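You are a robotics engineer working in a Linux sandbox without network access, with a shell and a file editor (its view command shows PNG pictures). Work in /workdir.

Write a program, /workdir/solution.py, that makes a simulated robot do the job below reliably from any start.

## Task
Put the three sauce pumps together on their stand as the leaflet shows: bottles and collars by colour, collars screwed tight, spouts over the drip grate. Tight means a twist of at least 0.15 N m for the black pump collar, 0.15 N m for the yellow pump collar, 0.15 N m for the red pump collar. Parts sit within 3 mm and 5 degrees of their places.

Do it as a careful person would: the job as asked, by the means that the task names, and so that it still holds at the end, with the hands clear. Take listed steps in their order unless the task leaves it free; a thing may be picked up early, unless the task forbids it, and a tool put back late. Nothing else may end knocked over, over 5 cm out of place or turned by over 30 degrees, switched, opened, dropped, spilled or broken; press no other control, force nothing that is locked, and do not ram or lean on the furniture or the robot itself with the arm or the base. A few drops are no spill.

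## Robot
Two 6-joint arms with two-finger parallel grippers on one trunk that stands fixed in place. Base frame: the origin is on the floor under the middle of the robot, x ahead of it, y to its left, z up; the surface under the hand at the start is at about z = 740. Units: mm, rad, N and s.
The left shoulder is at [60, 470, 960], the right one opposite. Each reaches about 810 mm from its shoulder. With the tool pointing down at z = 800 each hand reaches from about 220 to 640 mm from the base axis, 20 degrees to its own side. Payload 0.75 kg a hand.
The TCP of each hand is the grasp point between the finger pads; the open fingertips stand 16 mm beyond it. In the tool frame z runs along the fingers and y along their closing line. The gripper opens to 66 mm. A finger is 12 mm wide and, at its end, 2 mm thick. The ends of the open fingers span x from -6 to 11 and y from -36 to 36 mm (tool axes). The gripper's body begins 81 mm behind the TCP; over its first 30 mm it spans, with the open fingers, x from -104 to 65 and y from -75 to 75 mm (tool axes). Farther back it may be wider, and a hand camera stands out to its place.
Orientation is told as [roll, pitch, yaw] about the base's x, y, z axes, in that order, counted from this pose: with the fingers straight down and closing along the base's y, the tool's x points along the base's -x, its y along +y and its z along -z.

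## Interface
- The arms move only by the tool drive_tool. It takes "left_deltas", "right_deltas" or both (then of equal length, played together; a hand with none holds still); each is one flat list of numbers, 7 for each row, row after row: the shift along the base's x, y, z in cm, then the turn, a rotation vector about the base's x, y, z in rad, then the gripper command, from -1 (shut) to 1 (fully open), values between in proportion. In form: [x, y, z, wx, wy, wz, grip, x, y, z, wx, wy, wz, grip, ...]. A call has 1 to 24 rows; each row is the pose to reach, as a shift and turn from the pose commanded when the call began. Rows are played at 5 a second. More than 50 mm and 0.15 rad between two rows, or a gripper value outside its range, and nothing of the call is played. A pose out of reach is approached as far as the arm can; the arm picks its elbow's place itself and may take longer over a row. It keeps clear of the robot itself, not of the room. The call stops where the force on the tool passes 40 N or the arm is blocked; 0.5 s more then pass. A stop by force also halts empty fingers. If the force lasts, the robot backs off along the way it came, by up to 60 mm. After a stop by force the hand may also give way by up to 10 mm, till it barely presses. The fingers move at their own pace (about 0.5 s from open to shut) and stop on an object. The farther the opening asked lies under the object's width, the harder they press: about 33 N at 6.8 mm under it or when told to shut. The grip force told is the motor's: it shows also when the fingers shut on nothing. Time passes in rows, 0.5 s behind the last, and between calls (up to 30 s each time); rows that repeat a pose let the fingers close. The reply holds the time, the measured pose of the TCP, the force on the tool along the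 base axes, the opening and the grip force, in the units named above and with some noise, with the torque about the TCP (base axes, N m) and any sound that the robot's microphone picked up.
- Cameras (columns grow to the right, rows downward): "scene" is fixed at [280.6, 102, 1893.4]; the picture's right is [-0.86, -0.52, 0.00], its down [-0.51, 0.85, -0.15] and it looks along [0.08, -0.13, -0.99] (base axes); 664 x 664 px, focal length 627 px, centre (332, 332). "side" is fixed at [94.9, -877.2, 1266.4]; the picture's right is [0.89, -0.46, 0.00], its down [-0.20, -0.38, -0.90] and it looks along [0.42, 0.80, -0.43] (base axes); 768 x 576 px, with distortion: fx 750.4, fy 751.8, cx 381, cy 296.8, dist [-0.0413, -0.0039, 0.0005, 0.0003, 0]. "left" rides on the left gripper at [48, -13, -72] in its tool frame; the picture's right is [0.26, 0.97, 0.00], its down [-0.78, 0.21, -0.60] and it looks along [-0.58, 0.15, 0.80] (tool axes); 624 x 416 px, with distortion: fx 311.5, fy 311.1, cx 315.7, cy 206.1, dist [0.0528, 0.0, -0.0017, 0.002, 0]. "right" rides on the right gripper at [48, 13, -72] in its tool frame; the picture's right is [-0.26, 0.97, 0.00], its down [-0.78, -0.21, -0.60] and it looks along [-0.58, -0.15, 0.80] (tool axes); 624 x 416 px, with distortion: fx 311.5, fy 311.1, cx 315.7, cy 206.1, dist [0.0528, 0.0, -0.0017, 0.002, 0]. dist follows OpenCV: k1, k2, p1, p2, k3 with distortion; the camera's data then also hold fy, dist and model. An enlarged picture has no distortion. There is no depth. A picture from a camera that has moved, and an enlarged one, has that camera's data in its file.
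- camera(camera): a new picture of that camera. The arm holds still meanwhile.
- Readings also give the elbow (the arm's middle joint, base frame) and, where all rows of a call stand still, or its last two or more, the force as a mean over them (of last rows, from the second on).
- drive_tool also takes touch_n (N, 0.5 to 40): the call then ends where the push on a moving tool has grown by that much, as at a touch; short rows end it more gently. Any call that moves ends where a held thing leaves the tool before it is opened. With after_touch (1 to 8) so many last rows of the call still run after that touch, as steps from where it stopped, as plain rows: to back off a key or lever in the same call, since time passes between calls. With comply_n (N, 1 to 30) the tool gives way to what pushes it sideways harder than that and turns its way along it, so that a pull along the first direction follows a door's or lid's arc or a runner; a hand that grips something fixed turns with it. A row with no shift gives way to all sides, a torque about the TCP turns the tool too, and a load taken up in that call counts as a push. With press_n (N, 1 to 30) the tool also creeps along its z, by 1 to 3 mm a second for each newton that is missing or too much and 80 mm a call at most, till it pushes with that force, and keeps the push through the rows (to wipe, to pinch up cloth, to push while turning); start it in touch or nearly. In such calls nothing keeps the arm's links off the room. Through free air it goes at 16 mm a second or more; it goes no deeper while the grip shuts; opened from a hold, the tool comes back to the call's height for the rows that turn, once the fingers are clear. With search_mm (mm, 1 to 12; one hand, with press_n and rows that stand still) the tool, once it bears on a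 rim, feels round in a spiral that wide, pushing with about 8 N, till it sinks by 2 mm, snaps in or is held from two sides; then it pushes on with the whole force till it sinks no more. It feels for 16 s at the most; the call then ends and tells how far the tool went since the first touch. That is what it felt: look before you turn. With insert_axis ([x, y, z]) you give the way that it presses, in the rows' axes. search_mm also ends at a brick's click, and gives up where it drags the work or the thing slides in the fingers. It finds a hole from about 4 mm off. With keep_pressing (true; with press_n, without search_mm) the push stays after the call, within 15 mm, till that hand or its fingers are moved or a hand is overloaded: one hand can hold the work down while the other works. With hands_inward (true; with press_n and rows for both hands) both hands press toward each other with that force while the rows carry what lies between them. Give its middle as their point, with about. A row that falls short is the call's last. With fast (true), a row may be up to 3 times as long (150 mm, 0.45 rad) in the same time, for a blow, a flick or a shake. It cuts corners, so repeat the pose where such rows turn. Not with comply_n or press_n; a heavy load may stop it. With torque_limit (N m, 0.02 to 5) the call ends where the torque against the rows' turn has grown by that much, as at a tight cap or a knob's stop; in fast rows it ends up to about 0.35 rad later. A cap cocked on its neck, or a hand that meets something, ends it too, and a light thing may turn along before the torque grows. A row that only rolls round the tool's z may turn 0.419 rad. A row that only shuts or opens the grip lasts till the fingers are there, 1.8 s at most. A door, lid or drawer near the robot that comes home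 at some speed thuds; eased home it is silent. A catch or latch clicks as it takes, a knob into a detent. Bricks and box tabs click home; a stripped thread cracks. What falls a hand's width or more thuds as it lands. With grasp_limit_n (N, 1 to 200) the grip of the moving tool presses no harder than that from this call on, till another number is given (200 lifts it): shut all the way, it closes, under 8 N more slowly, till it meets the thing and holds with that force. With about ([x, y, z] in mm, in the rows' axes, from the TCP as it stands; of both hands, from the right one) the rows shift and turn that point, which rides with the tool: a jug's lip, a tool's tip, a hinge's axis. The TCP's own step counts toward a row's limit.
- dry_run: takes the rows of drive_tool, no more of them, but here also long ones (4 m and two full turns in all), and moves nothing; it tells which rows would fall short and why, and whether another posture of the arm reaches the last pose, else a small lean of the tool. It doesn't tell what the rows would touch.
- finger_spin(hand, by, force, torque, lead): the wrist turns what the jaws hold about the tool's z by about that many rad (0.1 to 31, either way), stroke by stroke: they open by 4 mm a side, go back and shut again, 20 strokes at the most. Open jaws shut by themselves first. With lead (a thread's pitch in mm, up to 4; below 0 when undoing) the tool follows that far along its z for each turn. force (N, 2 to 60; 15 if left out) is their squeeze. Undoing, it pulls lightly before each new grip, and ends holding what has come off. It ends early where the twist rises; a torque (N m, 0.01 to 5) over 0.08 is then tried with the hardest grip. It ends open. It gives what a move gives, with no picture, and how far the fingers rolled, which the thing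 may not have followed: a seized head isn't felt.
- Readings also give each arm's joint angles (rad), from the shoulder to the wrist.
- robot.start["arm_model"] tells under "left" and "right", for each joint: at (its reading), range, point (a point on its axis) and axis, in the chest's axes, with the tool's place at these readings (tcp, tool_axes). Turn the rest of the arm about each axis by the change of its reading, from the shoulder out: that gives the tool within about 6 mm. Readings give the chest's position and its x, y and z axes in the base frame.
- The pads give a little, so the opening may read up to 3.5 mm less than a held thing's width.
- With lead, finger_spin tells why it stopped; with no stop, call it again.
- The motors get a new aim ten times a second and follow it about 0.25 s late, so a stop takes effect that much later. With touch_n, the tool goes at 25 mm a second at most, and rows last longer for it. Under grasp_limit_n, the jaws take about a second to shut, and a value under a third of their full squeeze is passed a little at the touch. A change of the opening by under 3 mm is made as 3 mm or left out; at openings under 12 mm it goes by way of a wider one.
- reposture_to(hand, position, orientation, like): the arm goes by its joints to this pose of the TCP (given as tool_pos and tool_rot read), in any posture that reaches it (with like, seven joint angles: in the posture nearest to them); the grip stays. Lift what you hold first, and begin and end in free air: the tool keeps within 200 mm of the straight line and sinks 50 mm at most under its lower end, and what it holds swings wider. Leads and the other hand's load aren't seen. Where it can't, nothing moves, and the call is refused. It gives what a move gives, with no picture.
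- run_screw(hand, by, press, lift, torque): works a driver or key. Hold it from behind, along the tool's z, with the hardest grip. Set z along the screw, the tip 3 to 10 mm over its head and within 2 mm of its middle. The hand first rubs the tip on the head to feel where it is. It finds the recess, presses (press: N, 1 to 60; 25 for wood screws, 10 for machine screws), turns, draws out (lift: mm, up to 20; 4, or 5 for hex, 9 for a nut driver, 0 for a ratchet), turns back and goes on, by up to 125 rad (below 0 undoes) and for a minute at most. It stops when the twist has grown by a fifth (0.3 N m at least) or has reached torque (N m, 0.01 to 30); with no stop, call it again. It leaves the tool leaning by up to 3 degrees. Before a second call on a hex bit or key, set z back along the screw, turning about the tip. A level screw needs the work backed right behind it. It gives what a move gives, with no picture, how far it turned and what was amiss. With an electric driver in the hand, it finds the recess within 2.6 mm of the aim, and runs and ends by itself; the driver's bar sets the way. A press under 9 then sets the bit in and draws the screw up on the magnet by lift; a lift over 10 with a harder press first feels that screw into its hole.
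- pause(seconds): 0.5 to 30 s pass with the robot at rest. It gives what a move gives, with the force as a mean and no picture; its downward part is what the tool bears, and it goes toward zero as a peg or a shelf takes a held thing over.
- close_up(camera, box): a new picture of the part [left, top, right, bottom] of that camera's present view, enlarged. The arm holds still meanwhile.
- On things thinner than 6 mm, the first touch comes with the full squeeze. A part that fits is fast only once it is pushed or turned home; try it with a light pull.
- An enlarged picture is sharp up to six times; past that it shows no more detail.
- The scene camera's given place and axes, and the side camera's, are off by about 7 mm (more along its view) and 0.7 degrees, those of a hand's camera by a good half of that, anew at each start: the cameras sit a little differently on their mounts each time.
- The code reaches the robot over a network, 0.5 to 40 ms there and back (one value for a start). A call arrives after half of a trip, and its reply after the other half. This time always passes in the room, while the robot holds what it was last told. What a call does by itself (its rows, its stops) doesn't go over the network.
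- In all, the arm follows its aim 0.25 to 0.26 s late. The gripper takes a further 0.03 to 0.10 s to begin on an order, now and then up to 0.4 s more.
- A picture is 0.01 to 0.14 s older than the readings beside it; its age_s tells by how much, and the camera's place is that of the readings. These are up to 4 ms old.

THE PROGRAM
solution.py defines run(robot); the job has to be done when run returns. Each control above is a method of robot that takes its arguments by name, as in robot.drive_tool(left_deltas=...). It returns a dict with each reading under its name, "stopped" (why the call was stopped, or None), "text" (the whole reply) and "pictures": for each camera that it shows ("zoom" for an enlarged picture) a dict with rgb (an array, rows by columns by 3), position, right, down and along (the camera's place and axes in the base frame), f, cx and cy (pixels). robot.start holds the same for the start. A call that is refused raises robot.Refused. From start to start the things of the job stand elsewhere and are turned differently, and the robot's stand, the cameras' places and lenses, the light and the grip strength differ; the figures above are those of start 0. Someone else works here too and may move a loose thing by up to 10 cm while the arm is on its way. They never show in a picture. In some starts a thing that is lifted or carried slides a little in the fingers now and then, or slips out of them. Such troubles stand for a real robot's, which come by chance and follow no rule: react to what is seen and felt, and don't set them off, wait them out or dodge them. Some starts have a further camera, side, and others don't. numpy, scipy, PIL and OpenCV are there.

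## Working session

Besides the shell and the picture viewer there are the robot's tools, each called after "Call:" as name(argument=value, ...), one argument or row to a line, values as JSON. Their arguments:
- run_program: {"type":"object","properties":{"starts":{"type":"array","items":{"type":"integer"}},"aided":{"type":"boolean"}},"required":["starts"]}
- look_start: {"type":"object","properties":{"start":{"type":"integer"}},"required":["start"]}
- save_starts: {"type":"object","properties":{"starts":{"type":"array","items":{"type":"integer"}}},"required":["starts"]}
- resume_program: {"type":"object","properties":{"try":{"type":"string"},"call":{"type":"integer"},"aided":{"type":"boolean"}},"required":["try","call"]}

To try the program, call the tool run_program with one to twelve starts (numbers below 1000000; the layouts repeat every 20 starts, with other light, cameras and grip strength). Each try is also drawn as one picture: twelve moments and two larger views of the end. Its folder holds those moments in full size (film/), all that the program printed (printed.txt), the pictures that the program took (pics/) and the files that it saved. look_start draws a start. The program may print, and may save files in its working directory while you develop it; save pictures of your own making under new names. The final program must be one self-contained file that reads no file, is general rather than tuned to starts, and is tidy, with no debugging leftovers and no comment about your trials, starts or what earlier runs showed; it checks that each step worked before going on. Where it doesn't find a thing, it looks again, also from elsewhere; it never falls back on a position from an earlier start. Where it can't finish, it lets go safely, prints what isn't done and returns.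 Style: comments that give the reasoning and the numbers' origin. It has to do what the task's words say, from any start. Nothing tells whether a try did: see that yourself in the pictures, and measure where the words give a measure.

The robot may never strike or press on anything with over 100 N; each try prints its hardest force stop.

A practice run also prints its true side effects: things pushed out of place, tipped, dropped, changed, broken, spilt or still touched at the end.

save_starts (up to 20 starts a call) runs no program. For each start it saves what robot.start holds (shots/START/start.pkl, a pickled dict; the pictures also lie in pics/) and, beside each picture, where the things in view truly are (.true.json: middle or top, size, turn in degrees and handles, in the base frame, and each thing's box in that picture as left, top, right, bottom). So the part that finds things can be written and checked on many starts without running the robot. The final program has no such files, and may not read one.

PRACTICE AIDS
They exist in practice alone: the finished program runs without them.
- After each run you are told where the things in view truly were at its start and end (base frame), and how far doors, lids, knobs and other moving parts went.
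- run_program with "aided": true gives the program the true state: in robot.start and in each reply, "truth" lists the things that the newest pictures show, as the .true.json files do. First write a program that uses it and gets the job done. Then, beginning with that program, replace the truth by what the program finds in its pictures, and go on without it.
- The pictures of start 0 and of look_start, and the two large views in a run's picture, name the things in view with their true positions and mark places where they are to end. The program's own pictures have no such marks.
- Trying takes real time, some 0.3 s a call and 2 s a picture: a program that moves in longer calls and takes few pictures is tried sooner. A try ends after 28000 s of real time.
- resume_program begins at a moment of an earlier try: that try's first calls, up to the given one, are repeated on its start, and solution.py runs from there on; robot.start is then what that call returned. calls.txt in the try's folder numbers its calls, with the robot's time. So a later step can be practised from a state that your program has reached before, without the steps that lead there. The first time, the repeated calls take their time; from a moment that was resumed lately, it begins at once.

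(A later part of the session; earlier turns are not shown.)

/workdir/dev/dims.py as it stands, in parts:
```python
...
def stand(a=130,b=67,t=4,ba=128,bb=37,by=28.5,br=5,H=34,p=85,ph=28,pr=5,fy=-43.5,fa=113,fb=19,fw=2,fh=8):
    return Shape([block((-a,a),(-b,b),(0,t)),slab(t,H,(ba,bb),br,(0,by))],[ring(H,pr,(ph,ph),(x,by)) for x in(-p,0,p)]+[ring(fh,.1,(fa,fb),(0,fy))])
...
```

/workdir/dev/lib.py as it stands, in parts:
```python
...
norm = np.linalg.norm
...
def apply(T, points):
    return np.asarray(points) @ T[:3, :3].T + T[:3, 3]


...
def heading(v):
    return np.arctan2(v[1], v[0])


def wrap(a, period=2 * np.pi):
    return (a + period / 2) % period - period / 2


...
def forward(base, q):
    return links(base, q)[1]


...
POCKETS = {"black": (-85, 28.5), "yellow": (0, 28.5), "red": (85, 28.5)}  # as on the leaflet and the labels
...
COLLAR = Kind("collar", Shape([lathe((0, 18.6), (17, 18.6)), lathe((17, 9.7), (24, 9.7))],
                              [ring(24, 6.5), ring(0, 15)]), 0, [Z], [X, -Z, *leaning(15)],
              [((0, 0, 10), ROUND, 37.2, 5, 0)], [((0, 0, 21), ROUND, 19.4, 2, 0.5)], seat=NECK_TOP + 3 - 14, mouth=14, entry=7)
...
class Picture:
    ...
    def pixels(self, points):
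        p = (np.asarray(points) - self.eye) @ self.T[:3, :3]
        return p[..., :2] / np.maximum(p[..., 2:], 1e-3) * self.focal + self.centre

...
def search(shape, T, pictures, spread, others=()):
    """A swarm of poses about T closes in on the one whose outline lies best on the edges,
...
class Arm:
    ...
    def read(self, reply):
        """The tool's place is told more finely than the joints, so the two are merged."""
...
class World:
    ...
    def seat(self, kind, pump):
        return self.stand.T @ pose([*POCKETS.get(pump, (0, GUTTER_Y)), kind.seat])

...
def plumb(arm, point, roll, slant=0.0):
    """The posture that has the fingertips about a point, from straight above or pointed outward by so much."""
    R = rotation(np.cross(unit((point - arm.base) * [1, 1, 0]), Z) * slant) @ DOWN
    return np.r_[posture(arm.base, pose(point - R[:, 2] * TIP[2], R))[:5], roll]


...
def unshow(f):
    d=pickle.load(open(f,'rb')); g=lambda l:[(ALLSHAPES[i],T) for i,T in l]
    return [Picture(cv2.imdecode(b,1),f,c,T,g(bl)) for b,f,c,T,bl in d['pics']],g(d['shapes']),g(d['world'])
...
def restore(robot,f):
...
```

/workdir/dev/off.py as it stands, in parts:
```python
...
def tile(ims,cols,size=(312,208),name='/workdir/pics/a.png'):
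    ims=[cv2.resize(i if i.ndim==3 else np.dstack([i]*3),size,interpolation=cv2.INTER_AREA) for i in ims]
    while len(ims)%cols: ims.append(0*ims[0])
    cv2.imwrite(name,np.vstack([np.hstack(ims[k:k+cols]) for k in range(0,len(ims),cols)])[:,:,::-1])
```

```bash
cd /workdir; for s in 150 154 156; do echo == $s; grep -E "check head spout|  cap |TROUBLE" runs/058_start$s/log.txt | cut -c1-200; done | head -150
```

```text
== 150
[168 t230 c55] TROUBLE fit_part the grate is not down in its place ['fit_part', 'advance', 'insert', 'put_in', 'check']
[1173 t1637 c191] check head spout black 0.59 -124.4 5.1 [-1.34  4.92] TRUE [([-59.6, 45.0, 128.0], 124.0, 5)]
[1183 t1652 c191]   cap 0.64 1.1 25.1 0.0 0
[1189 t1662 c192] check head spout black 0.54 0.5 5.3 [5.32 0.39] TRUE [([-85.1, -2.2, 128.0], -1.0, 5)]
[1255 t1781 c201] check head spout yellow 0.65 121.7 2.7 [-0.79 -2.55] TRUE [([-85.1, -2.2, 127.0], -1.0, 6), ([-26.0, 44.1, 129.0], 239.0, 3)]
[1267 t1797 c201]   cap 0.82 2.7 25.4 0.09 0
[1273 t1809 c202] check head spout yellow 0.56 -98.6 4.3 [0.48 4.3 ] TRUE [([-85.1, -2.2, 127.0], -1.0, 6), ([30.1, 32.0, 128.0], 97.0, 5)]
[1284 t1825 c202]   cap 0.65 1.2 25.4 0.09 1
[1290 t1836 c203] check head spout yellow 0.54 2.4 6.0 [5.92 0.98] TRUE [([-85.1, -2.2, 127.0], -1.0, 6), ([-1.1, -2.0, 127.0], -2.0, 6)]
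[1360 t1932 c218] check head spout red 0.49 -19.7 3.8 [3.42 1.69] TRUE [([-85.1, -2.2, 127.0], -1.0, 6), ([-1.1, -2.0, 127.0], -2.0, 5), ([96.3, 0.3, 128.0], 20.0, 3)]
[1373 t1948 c218]   cap 0.7 1.2 25.1 0.0 0
[1379 t1959 c219] check head spout red 0.55 0.1 3.7 [3.42 1.35] TRUE [([-85.1, -2.2, 127.0], -1.0, 6), ([-1.1, -2.0, 127.0], -2.0, 6), ([86.6, -1.6, 128.0], 1.0, 3)]
[1380 t1959 c219] check head spout black 0.56 0.7 6.7 [6.55 1.55] TRUE [([-85.1, -2.2, 127.0], -1.0, 6), ([-1.1, -2.0, 127.0], -2.0, 6), ([86.6, -1.6, 128.0], 1.0, 3)]
[1381 t1959 c220] check head spout yellow 0.54 2.5 6.0 [5.96 0.05] TRUE [([-85.1, -2.2, 127.0], -1.0, 6), ([-1.1, -2.0, 127.0], -2.0, 6), ([86.6, -1.6, 128.0], 1.0, 3)]
[1382 t1959 c220] check head spout red 0.54 0.1 3.7 [3.43 1.34] TRUE [([-85.1, -2.2, 127.0], -1.0, 6), ([-1.1, -2.0, 127.0], -2.0, 6), ([86.6, -1.6, 128.0], 1.0, 3)]
[1383 t1959 c221] check head spout black 0.57 0.7 6.7 [6.56 1.57] TRUE [([-85.1, -2.2, 127.0], -1.0, 6), ([-1.1, -2.0, 127.0], -2.0, 6), ([86.6, -1.6, 128.0], 1.0, 3)]
[1395 t1976 c221]   cap 0.65 2.1 25.1 0.0 0
[1402 t1987 c221] check head spout black 0.56 0.7 2.1 [2.07 0.44] TRUE [([-85.7, -1.4, 129.0], -1.0, 2), ([-1.1, -2.0, 127.0], -2.0, 6), ([86.0, -0.8, 128.0], 1.0, 3)]
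[1403 t1987 c222] check head spout yellow 0.56 2.6 5.9 [5.94 0.06] TRUE [([-85.7, -1.4, 129.0], -1.0, 2), ([-1.1, -2.0, 127.0], -2.0, 6), ([86.0, -0.8, 128.0], 1.0, 3)]
[1414 t2003 c222]   cap 0.68 -0.7 25.1 0.09 0
[1421 t2015 c223] check head spout yellow 0.57 0.4 5.8 [5.77 0.35] TRUE [([-85.1, -2.2, 128.0], -1.0, 4), ([0.3, -2.2, 127.0], 0.0, 5), ([86.0, -0.8, 128.0], 1.0, 3)]
[1434 t2032 c223]   cap 0.62 -1.8 25.1 0.09 1
[1441 t2043 c224] check head spout yellow 0.54 0.1 3.2 [ 3.24 -0.23] TRUE [([-85.1, -2.2, 127.0], -1.0, 5), ([0.3, -2.2, 129.0], 0.0, 3), ([86.0, -0.8, 128.0], 1.0, 3)]
[1442 t2043 c225] check head spout black 0.55 0.7 5.6 [5.61 0.56] TRUE [([-85.1, -2.2, 127.0], -1.0, 5), ([0.3, -2.2, 129.0], 0.0, 3), ([86.0, -0.8, 128.0], 1.0, 3)]
[1443 t2043 c225] check head spout yellow 0.54 0.1 3.2 [ 3.23 -0.26] TRUE [([-85.1, -2.2, 127.0], -1.0, 5), ([0.3, -2.2, 129.0], 0.0, 3), ([86.0, -0.8, 128.0], 1.0, 3)]
[1444 t2043 c226] check head spout red 0.55 -0.2 3.5 [3.4  0.61] TRUE [([-85.1, -2.2, 127.0], -1.0, 5), ([0.3, -2.2, 129.0], 0.0, 3), ([86.0, -0.8, 128.0], 1.0, 3)]
[1445 t2043 c226] check head spout black 0.55 0.7 5.7 [5.68 0.61] TRUE [([-85.1, -2.2, 127.0], -1.0, 5), ([0.3, -2.2, 129.0], 0.0, 3), ([86.0, -0.8, 128.0], 1.0, 3)]
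[1457 t2061 c226]   cap 0.51 -2.3 25.1 0.0 0
[1464 t2073 c227] check head spout black 0.53 0.7 7.6 [ 7.54 -0.37] TRUE [([-85.1, -2.2, 127.0], -1.0, 5), ([0.3, -2.2, 127.0], 0.0, 5), ([86.0, -0.8, 128.0], 1.0, 3)]
[1477 t2089 c227]   cap 0.54 -2.1 25.1 0.0 1
[1484 t2100 c228] check head spout black 0.57 0.5 8.2 [8.18 0.3 ] TRUE [([-85.1, -2.2, 127.0], -1.0, 6), ([0.3, -2.2, 127.0], 0.0, 5), ([86.0, -0.8, 128.0], 1.0, 3)]
[1494 t2114 c228]   cap 0.66 1.9 25.4 0.0 2
[1501 t2126 c229] check head spout black 0.58 0.5 8.4 [8.32 0.81] TRUE [([-85.1, -2.2, 127.0], -1.0, 6), ([-0.5, -2.8, 127.0], -1.0, 5), ([86.0, -0.8, 128.0], 1.0, 3)]
[1514 t2142 c229]   cap 0.51 -3.3 25.1 0.0 3
[1521 t2154 c230] check head spout black 0.52 0.7 5.7 [5.66 0.04] TRUE [([-85.1, -2.2, 127.0], -1.0, 5), ([-0.5, -2.8, 127.0], -1.0, 5), ([86.0, -0.8, 128.0], 1.0, 3)]
[1531 t2168 c230]   cap 0.69 2.1 25.1 0.0 4
[1538 t2180 c231] check head spout black 0.55 0.4 7.9 [ 7.88 -0.38] TRUE [([-85.1, -2.2, 127.0], 0.0, 6), ([-0.5, -2.8, 127.0], -1.0, 6), ([86.0, -0.8, 128.0], 1.0, 3)]
[1549 t2194 c231]   cap 0.68 2.1 25.1 0.0 5
[1556 t2206 c232] check head spout black 0.56 0.6 8.0 [8.05 0.12] TRUE [([-85.1, -2.2, 127.0], -1.0, 6), ([-0.5, -2.8, 127.0], -1.0, 6), ([86.0, -0.8, 128.0], 1.0, 3)]
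[1567 t2220 c232]   cap 0.66 1.7 25.4 0.0 6
[1574 t2231 c233] check head spout black 0.52 1.0 7.5 [ 7.46 -0.5 ] TRUE [([-85.7, -1.4, 127.0], -1.0, 5), ([-1.1, -2.0, 127.0], -1.0, 6), ([86.0, -0.8, 128.0], 1.0, 3)]
[1584 t2246 c233]   cap 0.66 2.1 25.4 0.0 7
[1588 t2251 c233] TROUBLE fit_part the head of the black pump does not stay upright with its spout over the grate ['fit_part', 'advance', 'aim_spout']
[1605 t2260 c237] check head spout black 0.55 0.8 7.9 [ 7.87 -0.24] TRUE [([-85.1, -2.2, 127.0], -1.0, 6), ([-1.1, -2.0, 127.0], -1.0, 6), ([86.0, -0.8, 128.0], 1.0, 3)]
[1616 t2278 c237]   cap 0.68 2.0 25.1 0.0 0
[1623 t2290 c238] check head spout black 0.53 0.8 5.9 [5.86 0.21] TRUE [([-85.1, -2.2, 127.0], -1.0, 5), ([-1.1, -2.0, 127.0], -1.0, 6), ([86.0, -0.8, 128.0], 2.0, 3)]
[1634 t2305 c238]   cap 0.67 2.1 25.1 0.0 1
[1641 t2316 c239] check head spout black 0.55 0.9 1.8 [1.81 0.37] TRUE [([-85.7, -1.4, 129.0], -1.0, 2), ([-1.1, -2.0, 127.0], -1.0, 6), ([86.0, -0.8, 128.0], 2.0, 3)]
[1642 t2316 c240] check head spout black 0.53 0.9 1.8 [1.81 0.36] TRUE [([-85.7, -1.4, 129.0], -1.0, 2), ([-1.1, -2.0, 127.0], -1.0, 6), ([86.0, -0.8, 128.0], 2.0, 3)]
[1643 t2316 c240] check head spout yellow 0.54 1.7 6.0 [5.98 0.14] TRUE [([-85.7, -1.4, 129.0], -1.0, 2), ([-1.1, -2.0, 127.0], -1.0, 6), ([86.0, -0.8, 128.0], 2.0, 3)]
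[1644 t2316 c241] check head spout red 0.56 -1.0 3.4 [ 3.4  -0.12] TRUE [([-85.7, -1.4, 129.0], -1.0, 2), ([-1.1, -2.0, 127.0], -1.0, 6), ([86.0, -0.8, 128.0], 2.0, 3)]
[1645 t2316 c241] check head spout yellow 0.54 1.7 6.0 [5.99 0.15] TRUE [([-85.7, -1.4, 129.0], -1.0, 2), ([-1.1, -2.0, 127.0], -1.0, 6), ([86.0, -0.8, 128.0], 2.0, 3)]
[1656 t2334 c241]   cap 0.64 -2.4 25.1 0.09 0
[1663 t2346 c242] check head spout yellow 0.56 0.5 5.8 [ 5.83 -0.11] TRUE [([-85.1, -2.2, 128.0], -1.0, 4), ([0.3, -2.2, 127.0], 0.0, 5), ([86.0, -0.8, 128.0], 2.0, 3)]
[1675 t2362 c242]   cap 0.68 -0.6 25.1 0.09 1
[1682 t2374 c243] check head spout yellow 0.57 0.3 5.6 [5.6  0.56] TRUE [([-85.1, -2.2, 127.0], -1.0, 6), ([0.3, -2.2, 127.0], 0.0, 5), ([86.6, -1.6, 128.0], 2.0, 3)]
[1692 t2389 c243]   cap 0.66 -1.6 25.1 0.09 2
[1699 t2400 c244] check head spout yellow 0.54 0.3 5.7 [ 5.7  -0.63] TRUE [([-85.1, -2.2, 127.0], -1.0, 6), ([-0.2, -1.4, 127.0], 0.0, 5), ([86.6, -1.6, 128.0], 2.0, 3)]
[1710 t2416 c244]   cap 0.69 -0.2 25.1 0.09 3
[1717 t2427 c245] check head spout yellow 0.56 0.6 1.4 [1.38 0.13] TRUE [([-85.1, -2.2, 127.0], -1.0, 6), ([-0.2, -1.4, 129.0], 0.0, 1), ([86.6, -1.6, 128.0], 2.0, 3)]
[1718 t2427 c245] check head spout black 0.57 0.9 6.6 [6.49 1.4 ] TRUE [([-85.1, -2.2, 127.0], -1.0, 6), ([-0.2, -1.4, 129.0], 0.0, 1), ([86.6, -1.6, 128.0], 2.0, 3)]
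[1719 t2427 c246] check head spout yellow 0.55 0.6 1.3 [1.34 0.1 ] TRUE [([-85.1, -2.2, 127.0], -1.0, 6), ([-0.2, -1.4, 129.0], 0.0, 1), ([86.6, -1.6, 128.0], 2.0, 3)]
[1720 t2427 c246] check head spout red 0.53 -1.2 3.4 [ 3.41 -0.09] TRUE [([-85.1, -2.2, 127.0], -1.0, 6), ([-0.2, -1.4, 129.0], 0.0, 1), ([86.6, -1.6, 128.0], 2.0, 3)]
[1721 t2427 c247] check head spout black 0.57 0.9 6.6 [6.5  1.38] TRUE [([-85.1, -2.2, 127.0], -1.0, 6), ([-0.2, -1.4, 129.0], 0.0, 1), ([86.6, -1.6, 128.0], 2.0, 3)]
[1733 t2445 c247]   cap 0.55 -2.8 25.1 0.0 0
[1740 t2456 c247] check head spout black 0.59 0.7 3.5 [3.09 1.64] TRUE [([-85.1, -2.2, 129.0], 0.0, 3), ([-0.2, -1.4, 128.0], -1.0, 4), ([86.6, -1.6, 128.0], 2.0, 3)]
[1741 t2456 c248] check head spout black 0.58 0.7 3.5 [3.06 1.64] TRUE [([-85.1, -2.2, 129.0], 0.0, 3), ([-0.2, -1.4, 128.0], -1.0, 4), ([86.6, -1.6, 128.0], 2.0, 3)]
[1742 t2456 c248] check head spout yellow 0.53 0.9 4.0 [4.01 0.05] TRUE [([-85.1, -2.2, 129.0], 0.0, 3), ([-0.2, -1.4, 128.0], -1.0, 4), ([86.6, -1.6, 128.0], 2.0, 3)]
[1743 t2456 c249] check head spout red 0.57 -1.2 3.4 [ 3.41 -0.1 ] TRUE [([-85.1, -2.2, 129.0], 0.0, 3), ([-0.2, -1.4, 128.0], -1.0, 4), ([86.6, -1.6, 128.0], 2.0, 3)]
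== 154
[119 t182 c48] TROUBLE fit_part stopped in row 1 (left hand): the force on the tool passed its limit at 40 N (the readings are from after the stop); the commanded pose is now the measured one ['fit_pa
[208 t279 c59] TROUBLE fit_part the grate is not down in its place ['fit_part', 'advance', 'insert', 'put_in', 'check']
[1290 t1784 c206] check head spout black 0.54 -101.0 5.6 [-1.87  5.32] TRUE [([-54.1, 35.5, 128.0], -259.0, 5)]
[1302 t1802 c206]   cap 0.63 5.5 25.3 0.15 0
[1308 t1813 c207] check head spout black 0.55 -1.7 4.9 [4.84 0.34] TRUE [([-84.6, -0.8, 128.0], 0.0, 5)]
[1340 t1882 c214] TROUBLE fit_part the head is not in the fingers as it was ['fit_part', 'advance', 'insert', 'put_in', 'sight']
[1349 t1891 c215] TROUBLE fit_part the head is not in the fingers as it was ['fit_part', 'advance', 'insert', 'put_in', 'sight']
[1376 t1933 c219] TROUBLE fit_part the head is not in the fingers as it was ['fit_part', 'advance', 'insert', 'put_in', 'sight']
[1495 t2111 c238] check head spout yellow 0.55 59.5 3.5 [ 2.04 -2.84] TRUE [([-82.3, -0.9, 127.0], 3.0, 6), ([-26.0, 13.2, 128.0], -60.0, 4)]
[1506 t2126 c238]   cap 0.79 2.0 25.3 0.0 0
[1512 t2136 c239] check head spout yellow 0.55 0.9 4.5 [4.41 0.73] TRUE [([-82.3, -0.9, 127.0], 4.0, 6), ([-1.0, -2.7, 128.0], -2.0, 4)]
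[1562 t2194 c247] check head spout red 0.52 60.4 3.3 [ 1.2  -3.04] TRUE [([58.5, 14.1, 128.0], -61.0, 4), ([-82.3, -0.9, 127.0], 4.0, 6), ([-1.0, -2.7, 128.0], -2.0, 4)]
[1575 t2210 c247]   cap 0.6 2.9 25.3 0.0 0
[1581 t2221 c248] check head spout red 0.56 0.3 5.4 [ 5.43 -0.29] TRUE [([84.9, -2.3, 128.0], -1.0, 5), ([-82.3, -0.9, 127.0], 4.0, 6), ([-1.0, -2.7, 128.0], -2.0, 4)]
[1592 t2236 c248]   cap 0.59 1.9 25.3 0.0 1
[1599 t2247 c249] check head spout red 0.62 0.7 1.4 [1.25 0.6 ] TRUE [([84.5, -1.4, 129.0], -1.0, 1), ([-82.3, -0.9, 127.0], 4.0, 6), ([-1.0, -2.7, 128.0], -2.0, 4)]
[1600 t2247 c249] check head spout black 0.57 -6.0 5.7 [5.47 1.71] TRUE [([84.5, -1.4, 129.0], -1.0, 1), ([-82.3, -0.9, 127.0], 4.0, 6), ([-1.0, -2.7, 128.0], -2.0, 4)]
[1601 t2247 c250] check head spout yellow 0.52 1.6 5.0 [ 4.99 -0.05] TRUE [([84.5, -1.4, 129.0], -1.0, 1), ([-82.3, -0.9, 127.0], 4.0, 6), ([-1.0, -2.7, 128.0], -2.0, 4)]
[1602 t2247 c250] check head spout red 0.62 0.7 1.7 [1.6  0.44] TRUE [([84.5, -1.4, 129.0], -1.0, 1), ([-82.3, -0.9, 127.0], 4.0, 6), ([-1.0, -2.7, 128.0], -2.0, 4)]
[1603 t2247 c251] check head spout black 0.56 -6.0 5.7 [5.48 1.7 ] TRUE [([84.5, -1.4, 129.0], -1.0, 1), ([-82.3, -0.9, 127.0], 4.0, 6), ([-1.0, -2.7, 128.0], -2.0, 4)]
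[1615 t2265 c251]   cap 0.65 3.5 25.3 0.15 0
[1621 t2274 c252] check head spout black 0.52 -0.1 4.8 [ 4.77 -0.2 ] TRUE [([84.5, -1.4, 129.0], -1.0, 2), ([-85.5, -1.2, 128.0], -2.0, 5), ([-1.0, -2.7, 128.0], -2.0, 4)]
[1632 t2289 c252]   cap 0.68 1.7 25.5 0.15 1
[1639 t2300 c253] check head spout black 0.5 -0.4 5.6 [5.23 1.97] TRUE [([84.9, -2.3, 128.0], -1.0, 4), ([-84.6, -0.8, 127.0], -1.0, 6), ([-1.0, -2.7, 128.0], -2.0, 4)]
[1652 t2316 c253]   cap 0.67 2.3 25.3 0.15 2
[1659 t2327 c254] check head spout black 0.58 0.4 4.8 [4.81 0.11] TRUE [([84.9, -2.3, 128.0], -1.0, 5), ([-85.5, -1.2, 128.0], -2.0, 5), ([-1.0, -2.7, 128.0], -2.0, 4)]
[1670 t2342 c254]   cap 0.67 2.2 25.3 0.15 3
[1677 t2353 c254] check head spout black 0.49 1.3 5.4 [5.07 1.77] TRUE [([84.9, -2.3, 128.0], -1.0, 5), ([-85.5, -1.2, 127.0], -3.0, 5), ([-1.0, -2.7, 128.0], -2.0, 4)]
[1688 t2368 c255]   cap 0.68 1.7 25.3 0.16 4
[1695 t2379 c255] check head spout black 0.53 0.7 5.1 [5.01 1.09] TRUE [([84.9, -2.3, 128.0], -1.0, 5), ([-85.5, -1.2, 127.0], -2.0, 5), ([-1.0, -2.7, 128.0], -2.0, 4)]
[1706 t2394 c256]   cap 0.68 1.5 25.3 0.15 5
[1713 t2405 c256] check head spout black 0.59 1.0 4.8 [4.81 0.48] TRUE [([84.9, -2.3, 128.0], -1.0, 5), ([-85.5, -1.2, 128.0], -3.0, 5), ([-1.0, -2.7, 128.0], -2.0, 4)]
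[1724 t2420 c257]   cap 0.67 1.6 25.3 0.15 6
[1731 t2431 c257] check head spout black 0.61 1.0 4.3 [4.19 0.72] TRUE [([84.9, -2.3, 128.0], -1.0, 5), ([-85.5, -1.2, 128.0], -2.0, 5), ([-1.0, -2.7, 128.0], -2.0, 4)]
[1743 t2446 c257]   cap 0.67 1.9 25.5 0.16 7
[1747 t2450 c257] TROUBLE fit_part the head of the black pump does not stay upright with its spout over the grate ['fit_part', 'advance', 'aim_spout']
[1764 t2459 c261] check head spout black 0.57 1.1 4.7 [4.66 0.57] TRUE [([84.9, -2.3, 128.0], -1.0, 5), ([-85.5, -1.2, 128.0], -3.0, 5), ([-1.0, -2.7, 128.0], -2.0, 4)]
[1776 t2478 c261]   cap 0.67 2.2 25.3 0.16 0
[1783 t2489 c262] check head spout black 0.57 0.5 4.7 [4.74 0.07] TRUE [([84.9, -2.3, 128.0], -1.0, 5), ([-85.5, -1.2, 128.0], -2.0, 5), ([-1.0, -2.7, 128.0], -2.0, 4)]
[1793 t2503 c262]   cap 0.65 2.5 25.5 0.16 1
[1800 t2514 c263] check head spout black 0.56 0.8 5.0 [4.87 1.3 ] TRUE [([84.9, -2.3, 128.0], -1.0, 5), ([-85.5, -1.2, 128.0], -2.0, 5), ([-1.0, -2.7, 128.0], -2.0, 4)]
[1812 t2529 c263]   cap 0.66 2.3 25.3 0.16 2
[1819 t2540 c264] check head spout black 0.54 1.6 4.8 [4.67 0.99] TRUE [([84.9, -2.3, 128.0], -1.0, 5), ([-86.4, -1.7, 128.0], -3.0, 5), ([-1.0, -2.7, 128.0], -2.0, 4)]
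[1829 t2554 c264]   cap 0.63 2.5 25.3 0.16 3
[1836 t2565 c265] check head spout black 0.62 1.4 3.4 [3.41 0.44] TRUE [([84.9, -2.3, 128.0], -1.0, 5), ([-86.8, -0.8, 128.0], -2.0, 4), ([-1.0, -2.7, 128.0], -2.0, 4)]
[1837 t2565 c265] check head spout yellow 0.56 1.1 4.5 [4.52 0.25] TRUE [([84.9, -2.3, 128.0], -1.0, 5), ([-86.8, -0.8, 128.0], -2.0, 4), ([-1.0, -2.7, 128.0], -2.0, 4)]
[1849 t2581 c266]   cap 0.49 1.9 25.3 0.0 0
[1856 t2592 c266] check head spout yellow 0.55 1.0 4.1 [4.02 0.55] TRUE [([84.9, -2.3, 128.0], -1.0, 5), ([-86.4, -1.7, 128.0], -2.0, 5), ([-1.0, -2.7, 128.0], -2.0, 4)]
[1857 t2592 c267] check head spout black 0.56 0.9 4.8 [4.78 0.35] TRUE [([84.9, -2.3, 128.0], -1.0, 5), ([-86.4, -1.7, 128.0], -2.0, 5), ([-1.0, -2.7, 128.0], -2.0, 4)]
[1858 t2592 c267] check head spout yellow 0.55 1.0 4.0 [4.   0.56] TRUE [([84.9, -2.3, 128.0], -1.0, 5), ([-86.4, -1.7, 128.0], -2.0, 5), ([-1.0, -2.7, 128.0], -2.0, 4)]
[1859 t2592 c268] check head spout red 0.57 -0.3 5.1 [5.1 0.2] TRUE [([84.9, -2.3, 128.0], -1.0, 5), ([-86.4, -1.7, 128.0], -2.0, 5), ([-1.0, -2.7, 128.0], -2.0, 4)]
[1860 t2592 c268] check head spout black 0.58 0.8 4.8 [4.77 0.36] TRUE [([84.9, -2.3, 128.0], -1.0, 5), ([-86.4, -1.7, 128.0], -2.0, 5), ([-1.0, -2.7, 128.0], -2.0, 4)]
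[1871 t2609 c269]   cap 0.66 1.9 25.3 0.15 0
[1878 t2620 c269] check head spout black 0.63 0.9 2.9 [2.79 0.65] TRUE [([84.9, -2.3, 128.0], -1.0, 5), ([-85.5, -1.2, 129.0], -2.0, 3), ([-1.0, -2.7, 128.0], -2.0, 4)]
[1879 t2620 c270] check head spout red 0.57 -0.3 5.2 [5.19 0.11] TRUE [([84.9, -2.3, 128.0], -1.0, 5), ([-85.5, -1.2, 129.0], -2.0, 3), ([-1.0, -2.7, 128.0], -2.0, 4)]
[1891 t2636 c270]   cap 0.62 2.3 25.3 0.0 0
[1898 t2648 c271] check head spout red 0.56 0.4 5.3 [5.3  0.53] TRUE [([84.9, -2.3, 128.0], -1.0, 5), ([-85.5, -1.2, 128.0], -2.0, 4), ([-1.0, -2.7, 128.0], -2.0, 4)]
[1909 t2663 c271]   cap 0.61 2.2 25.3 0.0 1
[1916 t2674 c271] check head spout red 0.6 0.7 3.7 [ 3.7  -0.23] TRUE [([84.9, -2.3, 129.0], -2.0, 3), ([-85.5, -1.2, 127.0], -2.0, 5), ([-1.0, -2.7, 128.0], -2.0, 4)]
[1917 t2674 c272] check head spout black 0.57 0.5 5.1 [5.02 0.89] TRUE [([84.9, -2.3, 129.0], -2.0, 3), ([-85.5, -1.2, 127.0], -2.0, 5), ([-1.0, -2.7, 128.0], -2.0, 4)]
[1918 t2674 c273] check head spout yellow 0.52 1.9 5.0 [4.97 0.04] TRUE [([84.9, -2.3, 129.0], -2.0, 3), ([-85.5, -1.2, 127.0], -2.0, 5), ([-1.0, -2.7, 128.0], -2.0, 4)]
[1919 t2674 c273] check head spout red 0.61 0.7 3.7 [ 3.71 -0.21] TRUE [([84.9, -2.3, 129.0], -2.0, 3), ([-85.5, -1.2, 127.0], -2.0, 5), ([-1.0, -2.7, 128.0], -2.0, 4)]
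[1920 t2674 c274] check head spout black 0.57 0.5 5.1 [5.02 0.88] TRUE [([84.9, -2.3, 129.0], -2.0, 3), ([-85.5, -1.2, 127.0], -2.0, 5), ([-1.0, -2.7, 128.0], -2.0, 4)]
[1933 t2692 c274]   cap 0.68 1.8 25.3 0.15 0
[1940 t2703 c274] check head spout black 0.58 0.8 4.9 [4.81 0.64] TRUE [([84.9, -2.3, 128.0], -1.0, 4), ([-86.4, -1.7, 128.0], -2.0, 5), ([-1.0, -2.7, 128.0], -2.0, 5)]
[1952 t2718 c275]   cap 0.66 1.6 25.3 0.16 1
[1959 t2729 c275] check head spout black 0.53 -0.3 5.0 [4.92 0.62] TRUE [([84.9, -2.3, 128.0], -1.0, 5), ([-85.5, -1.2, 127.0], -1.0, 5), ([-1.0, -2.7, 128.0], -2.0, 5)]
[1972 t2746 c276]   cap 0.7 1.8 25.3 0.16 2
[1979 t2757 c276] check head spout black 0.53 0.0 4.9 [4.9  0.69] TRUE [([84.9, -2.3, 128.0], -1.0, 5), ([-85.5, -1.2, 127.0], -2.0, 5), ([-1.0, -2.7, 128.0], -2.0, 5)]
[1990 t2772 c277]   cap 0.7 1.9 25.3 0.16 3
[1997 t2782 c277] check head spout black 0.56 0.5 4.8 [4.78 0.68] TRUE [([84.9, -2.3, 128.0], -1.0, 5), ([-85.5, -1.2, 128.0], -2.0, 5), ([-1.0, -2.7, 128.0], -2.0, 5)]
[2008 t2797 c277]   cap 0.63 1.9 25.3 0.16 4
[2015 t2808 c278] check head spout black 0.46 0.9 5.8 [5.33 2.41] TRUE [([84.9, -2.3, 128.0], -1.0, 5), ([-85.5, -1.2, 127.0], -3.0, 6), ([-1.0, -2.7, 128.0], -2.0, 5)]
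[2026 t2823 c278]   cap 0.64 2.0 25.3 0.16 5
[2033 t2834 c279] check head spout black 0.59 0.9 5.0 [4.9  0.89] TRUE [([84.9, -2.3, 128.0], -1.0, 5), ([-86.4, -1.7, 128.0], -2.0, 5), ([-1.0, -2.7, 128.0], -2.0, 5)]
[2045 t2850 c279]   cap 0.67 1.9 25.3 0.16 6
[2052 t2860 c280] check head spout black 0.56 0.8 5.1 [5.03 0.93] TRUE [([84.9, -2.3, 128.0], -1.0, 5), ([-86.4, -1.7, 127.0], -2.0, 5), ([-1.0, -2.7, 128.0], -2.0, 5)]
[2064 t2876 c280]   cap 0.63 2.0 25.3 0.16 7
[2068 t2881 c280] TROUBLE fit_part the head of the black pump does not stay upright with its spout over the grate ['fit_part', 'advance', 'aim_spout']
```

```bash
cd /workdir; cat > dev/hl.py <<'E'
import re,sys,glob,ast,collections
import numpy as np
for run in sorted(glob.glob('/workdir/runs/'+sys.argv[1]+'*')):
    try: L=open(run+'/log.txt').read().split('\n')
    except: continue
    tr=collections.defaultdict(list); me=collections.defaultdict(list)
    for l in L:
        m=re.search(r'check head spout (\w+) \S+ (\S+) (\S+) \[(.*?)\]( TRUE (.*))?',l)
        if not m: continue
        if abs(float(m[2]))<10: me[m[1]].append(float(m[3]))
        if m[6]:
            for c,y,t in ast.literal_eval(m[6]):
                if abs((y+180)%360-180)<10: tr[['black','yellow','red'][int(round(c[0]/85))+1]].append(t)
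    print(run[-12:],' | '.join(f"{p[0]} true max {max(tr[p],default=-1)} med {np.median(tr[p]) if tr[p] else -1} last {tr[p][-1] if tr[p] else -1} meas med {np.median(me[p]) if me[p] else -1:.1f} n{len(me[p])}" for p in ('black','yellow','red')))
E
python3 dev/hl.py 058; python3 dev/hl.py 055; python3 dev/hl.py 054; ls runs | cut -c1-3 | uniq -c | tail -12
```

```text
058_start142 b true max 4 med 4.0 last 4 meas med 4.0 n2 | y true max 5 med 5.0 last 5 meas med 4.2 n2 | r true max 4 med 4.0 last 4 meas med 3.8 n2
058_start143 b true max -1 med -1 last -1 meas med -1.0 n0 | y true max -1 med -1 last -1 meas med -1.0 n0 | r true max -1 med -1 last -1 meas med -1.0 n0
058_start147 b true max 6 med 6.0 last 3 meas med 5.9 n15 | y true max 5 med 4.0 last 4 meas med 4.4 n13 | r true max 3 med 3.0 last 3 meas med 3.0 n6
058_start149 b true max 6 med 6.0 last 4 meas med 4.8 n6 | y true max 4 med 4.0 last 4 meas med 3.2 n3 | r true max 3 med 3.0 last 3 meas med 2.7 n3
058_start150 b true max 6 med 5.0 last 3 meas med 6.6 n21 | y true max 6 med 5.0 last 4 meas med 5.8 n14 | r true max 3 med 3.0 last 3 meas med 3.5 n6
058_start151 b true max 5 med 5.0 last 4 meas med 4.8 n28 | y true max 4 med 4.0 last 3 meas med 3.1 n5 | r true max 3 med 3.0 last 3 meas med 3.1 n3
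058_start153 b true max -1 med -1 last -1 meas med -1.0 n0 | y true max -1 med -1 last -1 meas med -1.0 n0 | r true max -1 med -1 last -1 meas med -1.0 n0
058_start154 b true max 6 med 5.0 last 5 meas med 5.0 n38 | y true max 5 med 4.0 last 4 meas med 4.5 n13 | r true max 5 med 5.0 last 5 meas med 4.4 n8
058_start156 b true max 5 med 4.0 last 2 meas med 4.3 n16 | y true max 6 med 5.0 last 5 meas med 5.5 n19 | r true max 4 med 4.0 last 4 meas med 3.8 n9
058_start157 b true max 4 med 4.0 last 4 meas med 4.0 n6 | y true max 4 med 4.0 last 3 meas med 3.6 n5 | r true max 3 med 3.0 last 3 meas med 1.9 n3
058_start158 b true max 3 med 3.0 last 3 meas med 2.6 n3 | y true max 5 med 5.0 last 4 meas med 4.8 n5 | r true max 4 med 4.0 last 4 meas med 3.9 n3
058_start159 b true max -1 med -1 last -1 meas med -1.0 n0 | y true max -1 med -1 last -1 meas med -1.0 n0 | r true max -1 med -1 last -1 meas med -1.0 n0
055_start121 b true max -1 med -1 last -1 meas med -1.0 n0 | y true max -1 med -1 last -1 meas med -1.0 n0 | r true max -1 med -1 last -1 meas med -1.0 n0
055_start127 b true max -1 med -1 last -1 meas med -1.0 n0 | y true max -1 med -1 last -1 meas med -1.0 n0 | r true max -1 med -1 last -1 meas med -1.0 n0
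055_start131 b true max -1 med -1 last -1 meas med -1.0 n0 | y true max -1 med -1 last -1 meas med -1.0 n0 | r true max -1 med -1 last -1 meas med -1.0 n0
055_start132 b true max -1 med -1 last -1 meas med -1.0 n0 | y true max -1 med -1 last -1 meas med -1.0 n0 | r true max -1 med -1 last -1 meas med -1.0 n0
055_start138 b true max -1 med -1 last -1 meas med -1.0 n0 | y true max -1 med -1 last -1 meas med -1.0 n0 | r true max -1 med -1 last -1 meas med -1.0 n0
055_start139 b true max -1 med -1 last -1 meas med -1.0 n0 | y true max -1 med -1 last -1 meas med -1.0 n0 | r true max -1 med -1 last -1 meas med -1.0 n0
054_start120 b true max -1 med -1 last -1 meas med -1.0 n0 | y true max -1 med -1 last -1 meas med -1.0 n0 | r true max -1 med -1 last -1 meas med -1.0 n0
054_start121 b true max -1 med -1 last -1 meas med -1.0 n0 | y true max -1 med -1 last -1 meas med -1.0 n0 | r true max -1 med -1 last -1 meas med -1.0 n0
054_start124 b true max -1 med -1 last -1 meas med -1.0 n0 | y true max -1 med -1 last -1 meas med -1.0 n0 | r true max -1 med -1 last -1 meas med -1.0 n0
054_start126 b true max -1 med -1 last -1 meas med -1.0 n0 | y true max -1 med -1 last -1 meas med -1.0 n0 | r true max -1 med -1 last -1 meas med -1.0 n0
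054_start127 b true max -1 med -1 last -1 meas med -1.0 n0 | y true max -1 med -1 last -1 meas med -1.0 n0 | r true max -1 med -1 last -1 meas med -1.0 n0
054_start131 b true max -1 med -1 last -1 meas med -1.0 n0 | y true max -1 med -1 last -1 meas med -1.0 n0 | r true max -1 med -1 last -1 meas med -1.0 n0
054_start132 b true max -1 med -1 last -1 meas med -1.0 n0 | y true max -1 med -1 last -1 meas med -1.0 n0 | r true max -1 med -1 last -1 meas med -1.0 n0
054_start133 b true max -1 med -1 last -1 meas med -1.0 n0 | y true max -1 med -1 last -1 meas med -1.0 n0 | r true max -1 med -1 last -1 meas med -1.0 n0
054_start134 b true max -1 med -1 last -1 meas med -1.0 n0 | y true max -1 med -1 last -1 meas med -1.0 n0 | r true max -1 med -1 last -1 meas med -1.0 n0
054_start136 b true max -1 med -1 last -1 meas med -1.0 n0 | y true max -1 med -1 last -1 meas med -1.0 n0 | r true max -1 med -1 last -1 meas med -1.0 n0
054_start138 b true max -1 med -1 last -1 meas med -1.0 n0 | y true max -1 med -1 last -1 meas med -1.0 n0 | r true max -1 med -1 last -1 meas med -1.0 n0
054_start139 b true max -1 med -1 last -1 meas med -1.0 n0 | y true max -1 med -1 last -1 meas med -1.0 n0 | r true max -1 med -1 last -1 meas med -1.0 n0
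      1 046
      1 047
      6 048
     10 049
     10 050
     10 051
      6 052
     12 053
     12 054
      6 055
      1 057
     12 058
```

```bash
cd /workdir; grep -E "check collar|   turn|CHECKPOINT collar" runs/058_start150/log.txt | sed -e 's/ TRUE.*//' | cut -c1-110 | head -70
```

```text
[836 t1152 c161] check collar 0.6 [ 0.43 -0.73  8.21 -1.82 -1.19 19.86]
[846 t1162 c161]    turn False -1.31 0.06 [0.01] 36.0 False
[847 t1165 c161]    turn False -0.01 0.02 [0.01] 36.0 False
[848 t1167 c161]    turn False 1.29 0.07 [0.01] 36.0 False
[849 t1170 c161]    turn False 2.59 0.02 [0.01] 36.0 False
[853 t1173 c161] check collar 0.59 [ 0.69 -0.33  4.76 -2.05 -2.13 19.87]
[862 t1186 c161]    turn False -1.31 0.1 [0.01] 36.3 False
[863 t1188 c161]    turn False -0.01 0.03 [0.01] 36.3 False
[864 t1191 c161]    turn False 1.3 0.03 [0.] 36.3 False
[865 t1194 c161]    turn False 2.59 0.02 [0.01] 36.3 False
[870 t1198 c161] check collar 0.62 [ 0.91 -0.21  2.39 -1.82 -2.57 19.89]
[881 t1212 c162]    turn False -1.31 0.03 [0.01] 36.3 False
[882 t1214 c162]    turn False -0.3 -0.14 [0.] 36.3 True
[883 t1215 c162]    turn True -0.24 0.39 [0.04] 36.3 False
[887 t1218 c162] check collar 0.62 [-0.51  0.03  1.49  0.5   2.37 19.86]
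[887 t1218 c162] CHECKPOINT collar-black 887
[947 t1300 c168] check collar 0.7 [ 0.6  -0.63  7.38 -1.83 -0.39 -0.02]
[955 t1309 c168]    turn False -1.3 0.06 [0.01] 37.0 False
[956 t1311 c168]    turn False -0.0 0.02 [0.01] 37.0 False
[957 t1314 c168]    turn False 1.3 0.01 [0.01] 37.0 False
[958 t1316 c168]    turn False 2.6 0.07 [0.01] 37.0 False
[962 t1320 c168] check collar 0.65 [ 1.03 -0.42  5.28 -0.08 -2.23  0.03]
[973 t1334 c168]    turn False -1.31 0.04 [0.01] 36.3 False
[974 t1337 c168]    turn False -0.01 0.04 [0.01] 36.3 False
[975 t1339 c168]    turn False 1.29 0.02 [0.01] 36.3 False
[976 t1342 c168]    turn False 2.59 0.04 [0.01] 36.3 False
[981 t1346 c168] check collar 0.64 [ 1.08 -0.38  2.71  0.02 -2.38  0.03]
[991 t1359 c168]    turn False -1.31 0.01 [0.01] 36.6 False
[992 t1362 c168]    turn False -0.26 -0.06 [0.] 36.6 True
[993 t1363 c168]    turn True -0.2 0.33 [0.04] 36.6 False
[997 t1366 c169] check collar 0.65 [-0.91  0.44  1.32  1.13  1.89  0.11]
[997 t1366 c169] CHECKPOINT collar-yellow 997
[1056 t1458 c176] check collar 0.69 [  0.87   0.3    7.63   0.85  -2.25 -19.89]
[1065 t1468 c176]    turn False -1.31 0.07 [0.01] 37.0 False
[1066 t1470 c176]    turn False -0.02 0.06 [0.01] 37.0 False
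[1067 t1473 c176]    turn False 1.28 0.06 [0.01] 37.0 False
[1068 t1475 c176]    turn False 2.59 0.02 [0.01] 37.0 False
[1072 t1479 c176] check collar 0.66 [  0.28   0.93   5.45   3.    -0.88 -19.85]
[1084 t1493 c176]    turn False -1.31 0.05 [0.01] 37.3 False
[1085 t1496 c176]    turn False -0.01 0.06 [0.01] 37.3 False
[1086 t1498 c176]    turn False 1.29 0.07 [0.01] 37.0 False
[1087 t1501 c176]    turn False 2.59 0.05 [0.01] 37.0 False
[1092 t1505 c176] check collar 0.64 [  0.16   0.96   3.09   2.78  -0.54 -19.84]
[1104 t1520 c176]    turn False -1.31 0.03 [0.01] 37.0 False
[1105 t1523 c176]    turn False -0.03 0.0 [0.] 36.0 True
[1106 t1524 c176]    turn True 0.04 0.38 [0.03] 36.0 False
[1110 t1527 c176] check collar 0.6 [ -0.21   0.28   1.36  -0.18   1.29 -19.83]
[1110 t1527 c176] CHECKPOINT collar-red 1110
```

```bash
cd /workdir; cat > dev/hl2.py <<'E'
from off import *
import re,ast,collections
for s in (142,147,149,150,151,154,156,157,158):
    run=f'058_start{s}'; L=open(f'/workdir/runs/{run}/log.txt').read().split('\n')
    me=collections.defaultdict(list); tr=collections.defaultdict(list)
    for l in L:
        m=re.search(r'check head spout (\w+) \S+ (\S+) (\S+) \[(.*?)\]( TRUE (.*))?',l)
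        if not m: continue
        if abs(float(m[2]))<10: me[m[1]].append([float(x) for x in m[4].split()])
        if m[6]:
            for c,y,t in ast.literal_eval(m[6]):
                if abs((y+180)%360-180)<10: tr[['black','yellow','red'][int(round(c[0]/85))+1]].append(t)
    for p in POCKETS:
        f=glob.glob(f'/workdir/runs/{run}/state/*collar-{p}.pkl')[0]; n=int(os.path.basename(f)[:4])
        job,_=restore(None,f); w=job.world; neck=w.seat(COLLAR,p)[:3,3]
        arm=min(job.arms.values(),key=lambda a:norm((neck-a.base_at_stand)[:2]))
        S=w.stand.T; h=lambda v: round(np.degrees(wrap(heading(v)-heading(S[:3,0]),np.pi)))
        turns=[l for l in L if '   turn' in l and n-45<int(l.split()[0][1:])<=n]
        last=[l.split()[5] for l in turns[-3:]]
        print(s,p.ljust(6),arm.hand.ljust(5),'reach',round(norm((neck-arm.base)[:2])),'dir',round(np.degrees(wrap(heading(neck-arm.base)-heading(S[:3,1])))),'close@release',h(forward(arm.base,plumb(arm,neck,2.59))[:3,1]),'@grip',h(forward(arm.base,plumb(arm,neck,-2.6))[:3,1]),'q5 end',last[-1],'true',max(tr[p]),np.median(tr[p]),'meas',np.median(me[p],0))
E
cd dev; python3 hl2.py; cat resume.txt; cat j2.py; ls ../runs/057_start142; tail -30 ../runs/057_start142/log.txt | cut -c1-220
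```

```text
142 black  left  reach 555 dir -33 close@release -2 @grip -65 q5 end 0.07 true 4 4.0 meas [ 3.98 -0.64]
142 yellow right reach 553 dir 68 close@release -80 @grip 37 q5 end -2.47 true 5 5.0 meas [ 3.49 -2.42]
142 red    right reach 473 dir 64 close@release -84 @grip 33 q5 end 0.28 true 4 4.0 meas [ 3.71 -0.54]
147 black  left  reach 393 dir -111 close@release -80 @grip 38 q5 end -0.03 true 6 6.0 meas [5.92 0.74]
147 yellow left  reach 473 dir -108 close@release -76 @grip 41 q5 end 0.18 true 5 4.0 meas [ 4.39 -0.03]
147 red    left  reach 556 dir -105 close@release -73 @grip 44 q5 end -0.08 true 3 3.0 meas [2.93 0.65]
149 black  left  reach 485 dir -45 close@release -14 @grip -76 q5 end -0.12 true 6 6.0 meas [4.83 0.08]
149 yellow left  reach 549 dir -51 close@release -20 @grip -82 q5 end 0.29 true 4 4.0 meas [3.21 0.38]
149 red    right reach 564 dir 49 close@release 81 @grip 18 q5 end -0.01 true 3 3.0 meas [2.26 1.46]
150 black  left  reach 539 dir -8 close@release 23 @grip -40 q5 end -0.24 true 6 5.0 meas [6.49 0.39]
150 yellow left  reach 558 dir -17 close@release 14 @grip -48 q5 end -0.2 true 6 5.0 meas [5.73 0.08]
150 red    right reach 533 dir 89 close@release -59 @grip 58 q5 end 0.04 true 3 3.0 meas [3.41 0.26]
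151 black  left  reach 495 dir -45 close@release -14 @grip -76 q5 end 0.01 true 5 5.0 meas [4.67 0.74]
151 yellow left  reach 557 dir -51 close@release -20 @grip -82 q5 end -2.18 true 4 4.0 meas [3.11 0.39]
151 red    right reach 524 dir 53 close@release 85 @grip 22 q5 end -0.03 true 3 3.0 meas [3.11 0.14]
154 black  right reach 569 dir 153 close@release 5 @grip -58 q5 end 0.09 true 6 5.0 meas [4.9  0.79]
154 yellow right reach 537 dir 161 close@release 13 @grip -50 q5 end -0.01 true 5 4.0 meas [4.52 0.25]
154 red    right reach 515 dir 170 close@release 22 @grip -41 q5 end 0.05 true 5 5.0 meas [4.4  0.15]
156 black  right reach 456 dir -34 close@release -3 @grip -65 q5 end 0.04 true 5 4.0 meas [4.36 0.29]
156 yellow right reach 508 dir -42 close@release -11 @grip -73 q5 end 0.01 true 6 5.0 meas [5.46 0.23]
156 red    right reach 569 dir -49 close@release -17 @grip -80 q5 end -0.03 true 4 4.0 meas [ 3.67 -0.5 ]
157 black  left  reach 540 dir -47 close@release -15 @grip -78 q5 end 0.09 true 4 4.0 meas [ 3.96 -0.46]
157 yellow right reach 552 dir 56 close@release 88 @grip 25 q5 end -0.12 true 4 4.0 meas [ 3.5  -0.63]
157 red    right reach 484 dir 51 close@release 82 @grip 20 q5 end -0.02 true 3 3.0 meas [ 1.79 -0.68]
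158 black  left  reach 496 dir -168 close@release 44 @grip -19 q5 end -0.2 true 3 3.0 meas [2.63 0.02]
158 yellow left  reach 521 dir -158 close@release 53 @grip -9 q5 end -0.11 true 5 5.0 meas [4.22 2.27]
158 red    left  reach 558 dir -150 close@release 61 @grip -1 q5 end 0.02 true 4 4.0 meas [ 2.7  -2.79]
043_start5 1015
import glob
def run(robot):
    run_,call=open('/workdir/dev/resume.txt').read().split()[:2]
    f=sorted(glob.glob(f'/workdir/runs/{run_}/state/{int(call):04d}_*.pkl'))[0]
    job,e=begin(robot,f); A=job.arms; name=f.split('_')[-1][:-4]
    try:
        if name in('prepare',): job.persist(job.take_stock)
        if name in('prepare','stock'): job.persist(job.place_stand)
        for _ in range(2):
            for kind,pump in job.open_steps():
                job.persist(job.fit_part,kind,pump); checkpoint(job,f'{kind.name}-{pump}')
            job.persist(job.review)
            if not job.open_steps(): break
    except Trouble as t: note('GIVEUP',t)
    job.leave(); note('END',[(k.name,p) for k,p in job.open_steps()]); verdict(job)
calls.txt
end.pkl
film
film.png
log.txt
pics
printed.txt
show
solution.py
state
trace.txt
[129 t183 c42]   register left stand 0.88 [-0.04  0.19 -0.46] [-0.02 -0.05 -0.  ]
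[130 t183 c42]   register right stand 0.84 [-0.28 -0.05 -0.33] [0.01 0.03 0.02]
[130 t183 c43]   locate gutter [0.56 0.53 0.63 0.47] [-1.14 -0.36 -0.37 -0.39 -0.38 -0.16]
[130 t183 c43] check gutter 0.56 [-1.14 -0.36 -0.37 -0.39 -0.38 -0.16] TRUE [([1.5, -44.1, 14.0], 0.0, 0)]
[130 t183 c43]   seated 0.3 1.2
[130 t183 c43] CHECKPOINT gutter-None 130
[130 t183 c43] plans [('left', 0.08)]
[131 t185 c43]   resync left [ 0.8 -2.   4.5] [ -5.76 -41.41 -27.95  -0.5   11.16  -4.02]
[135 t191 c45]   identify [0.58 0.57 0.57 0.56 0.55 0.55 0.54 0.53]
[135 t191 c45] look grate left 2 0.58 [312.65 244.88 755.6 ] [ 0. -0.  1.] [-0.62 -1.17 -4.29 -0.79  0.59 -0.03]
[135 t191 c45]   tie [0.64 1.4  3.04] 0.85 [-2.01  0.98 -2.28]
[135 t191 c45] take grate left cost 0.04 tool [313.86 244.36 772.14] [-0.  0. -1.] grasp [ 2.  0. 24.] 30 0.0
[137 t196 c45] recheck grate 0.54 [-0.01  0.89  1.34  0.79 -2.56 -0.15]
[137 t196 c45]   both [ 0.2   0.59  0.56  0.69 -3.04 -0.09]
[143 t201 c45]   miss -0.2 [-1.52  0.41  0.13 -0.    0.   -0.  ]
[144 t203 c45]   width 9.3 of 10
[147 t207 c46]   register left stand 0.9 [-0.14 -0.38  0.38] [0.02 0.01 0.01]
[147 t207 c46]   register left gutter 0.47 [-0.14  0.04 -0.  ] [-0. -0.  0.]
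[147 t207 c46] observer 3.438716517439613
[147 t207 c46] CHECKPOINT above 147
[148 t207 c46]   register left stand 0.86 [ 0.21 -0.05 -0.03] [ 0.02  0.02 -0.  ]
[148 t207 c46]   register left gutter 0.45 [-0.13  0.04 -0.  ] [-0. -0.  0.]
[149 t207 c46]   register right stand 0.84 [0.16 0.   0.06] [ 0.05  0.01 -0.04]
[149 t207 c46]   register right gutter 0.69 [0.75 0.09 0.08] [0. 0. 0.]
[149 t207 c46]   locate grate [0.72 0.5  0.64 0.46] [-0.62 -0.91  1.83 -0.49 -1.94  0.22]
[149 t207 c46] sight grate to seat [  1.12  -0.85 -25.05   0.57   1.86   0.05] TRUE [([-0.7, -43.7, 52.0], 180.0, 1)]
[151 t209 c47]   register left stand 0.88 [ 0.09  0.28 -0.11] [-0.01 -0.01 -0.  ]
[151 t209 c47] GIVEUP 
[179 t238 c51] survey stand:0.77 rack:0.78 board:0.56 grate:0.77 black bottle:0.56 yellow bottle:0.57 red bottle:0.54 black collar:0.7 yellow collar:0.83 red collar:0.83 barrel:0.68 barrel:0.64 barrel:0.48 head:0.43 head
[180 t243 c51] END [('grate', None), ('bottle', 'black'), ('bottle', 'yellow'), ('bottle', 'red'), ('barrel', 'black'), ('barrel', 'yellow'), ('barrel', 'red'), ('spring', 'black'), ('spring', 'yellow'), ('spring', 'red'
```

```bash
cd /workdir/dev; cat > hl3.py <<'E'
from off import *
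ims=[]
for s,pumps in ((150,'byr'),(147,'byr'),(157,'byr'),(154,'byr')):
    run=f'058_start{s}'
    for p in POCKETS:
        f=glob.glob(f'/workdir/runs/{run}/state/*collar-{p}.pkl')[0]; n=int(os.path.basename(f)[:4])
        job,_=restore(None,f); w=job.world; seat=w.seat(COLLAR,p)
        pics,shapes,_=unshow(f'/workdir/runs/{run}/show/{n:04d}_locate.pkl'); P=pics[0]
        c=P.pixels(apply(shapes[0][1],Z*22)[None])[0].round().astype(int); im=P.rgb[c[1]-55:c[1]+55,c[0]-55:c[0]+55]
        im=np.uint8(255*(cv2.resize(im,(330,330),interpolation=cv2.INTER_CUBIC).clip(0,255)/255)**.6)
        d=(P.eye-seat[:3,3])@w.stand.T[:3,:3]
        cv2.putText(im,f'{s} {p} {d.round()}',(3,15),0,.45,(0,255,0)); ims.append(im)
tile(ims,3,(330,330))
E
python3 hl3.py
```

```text
(no output)
```

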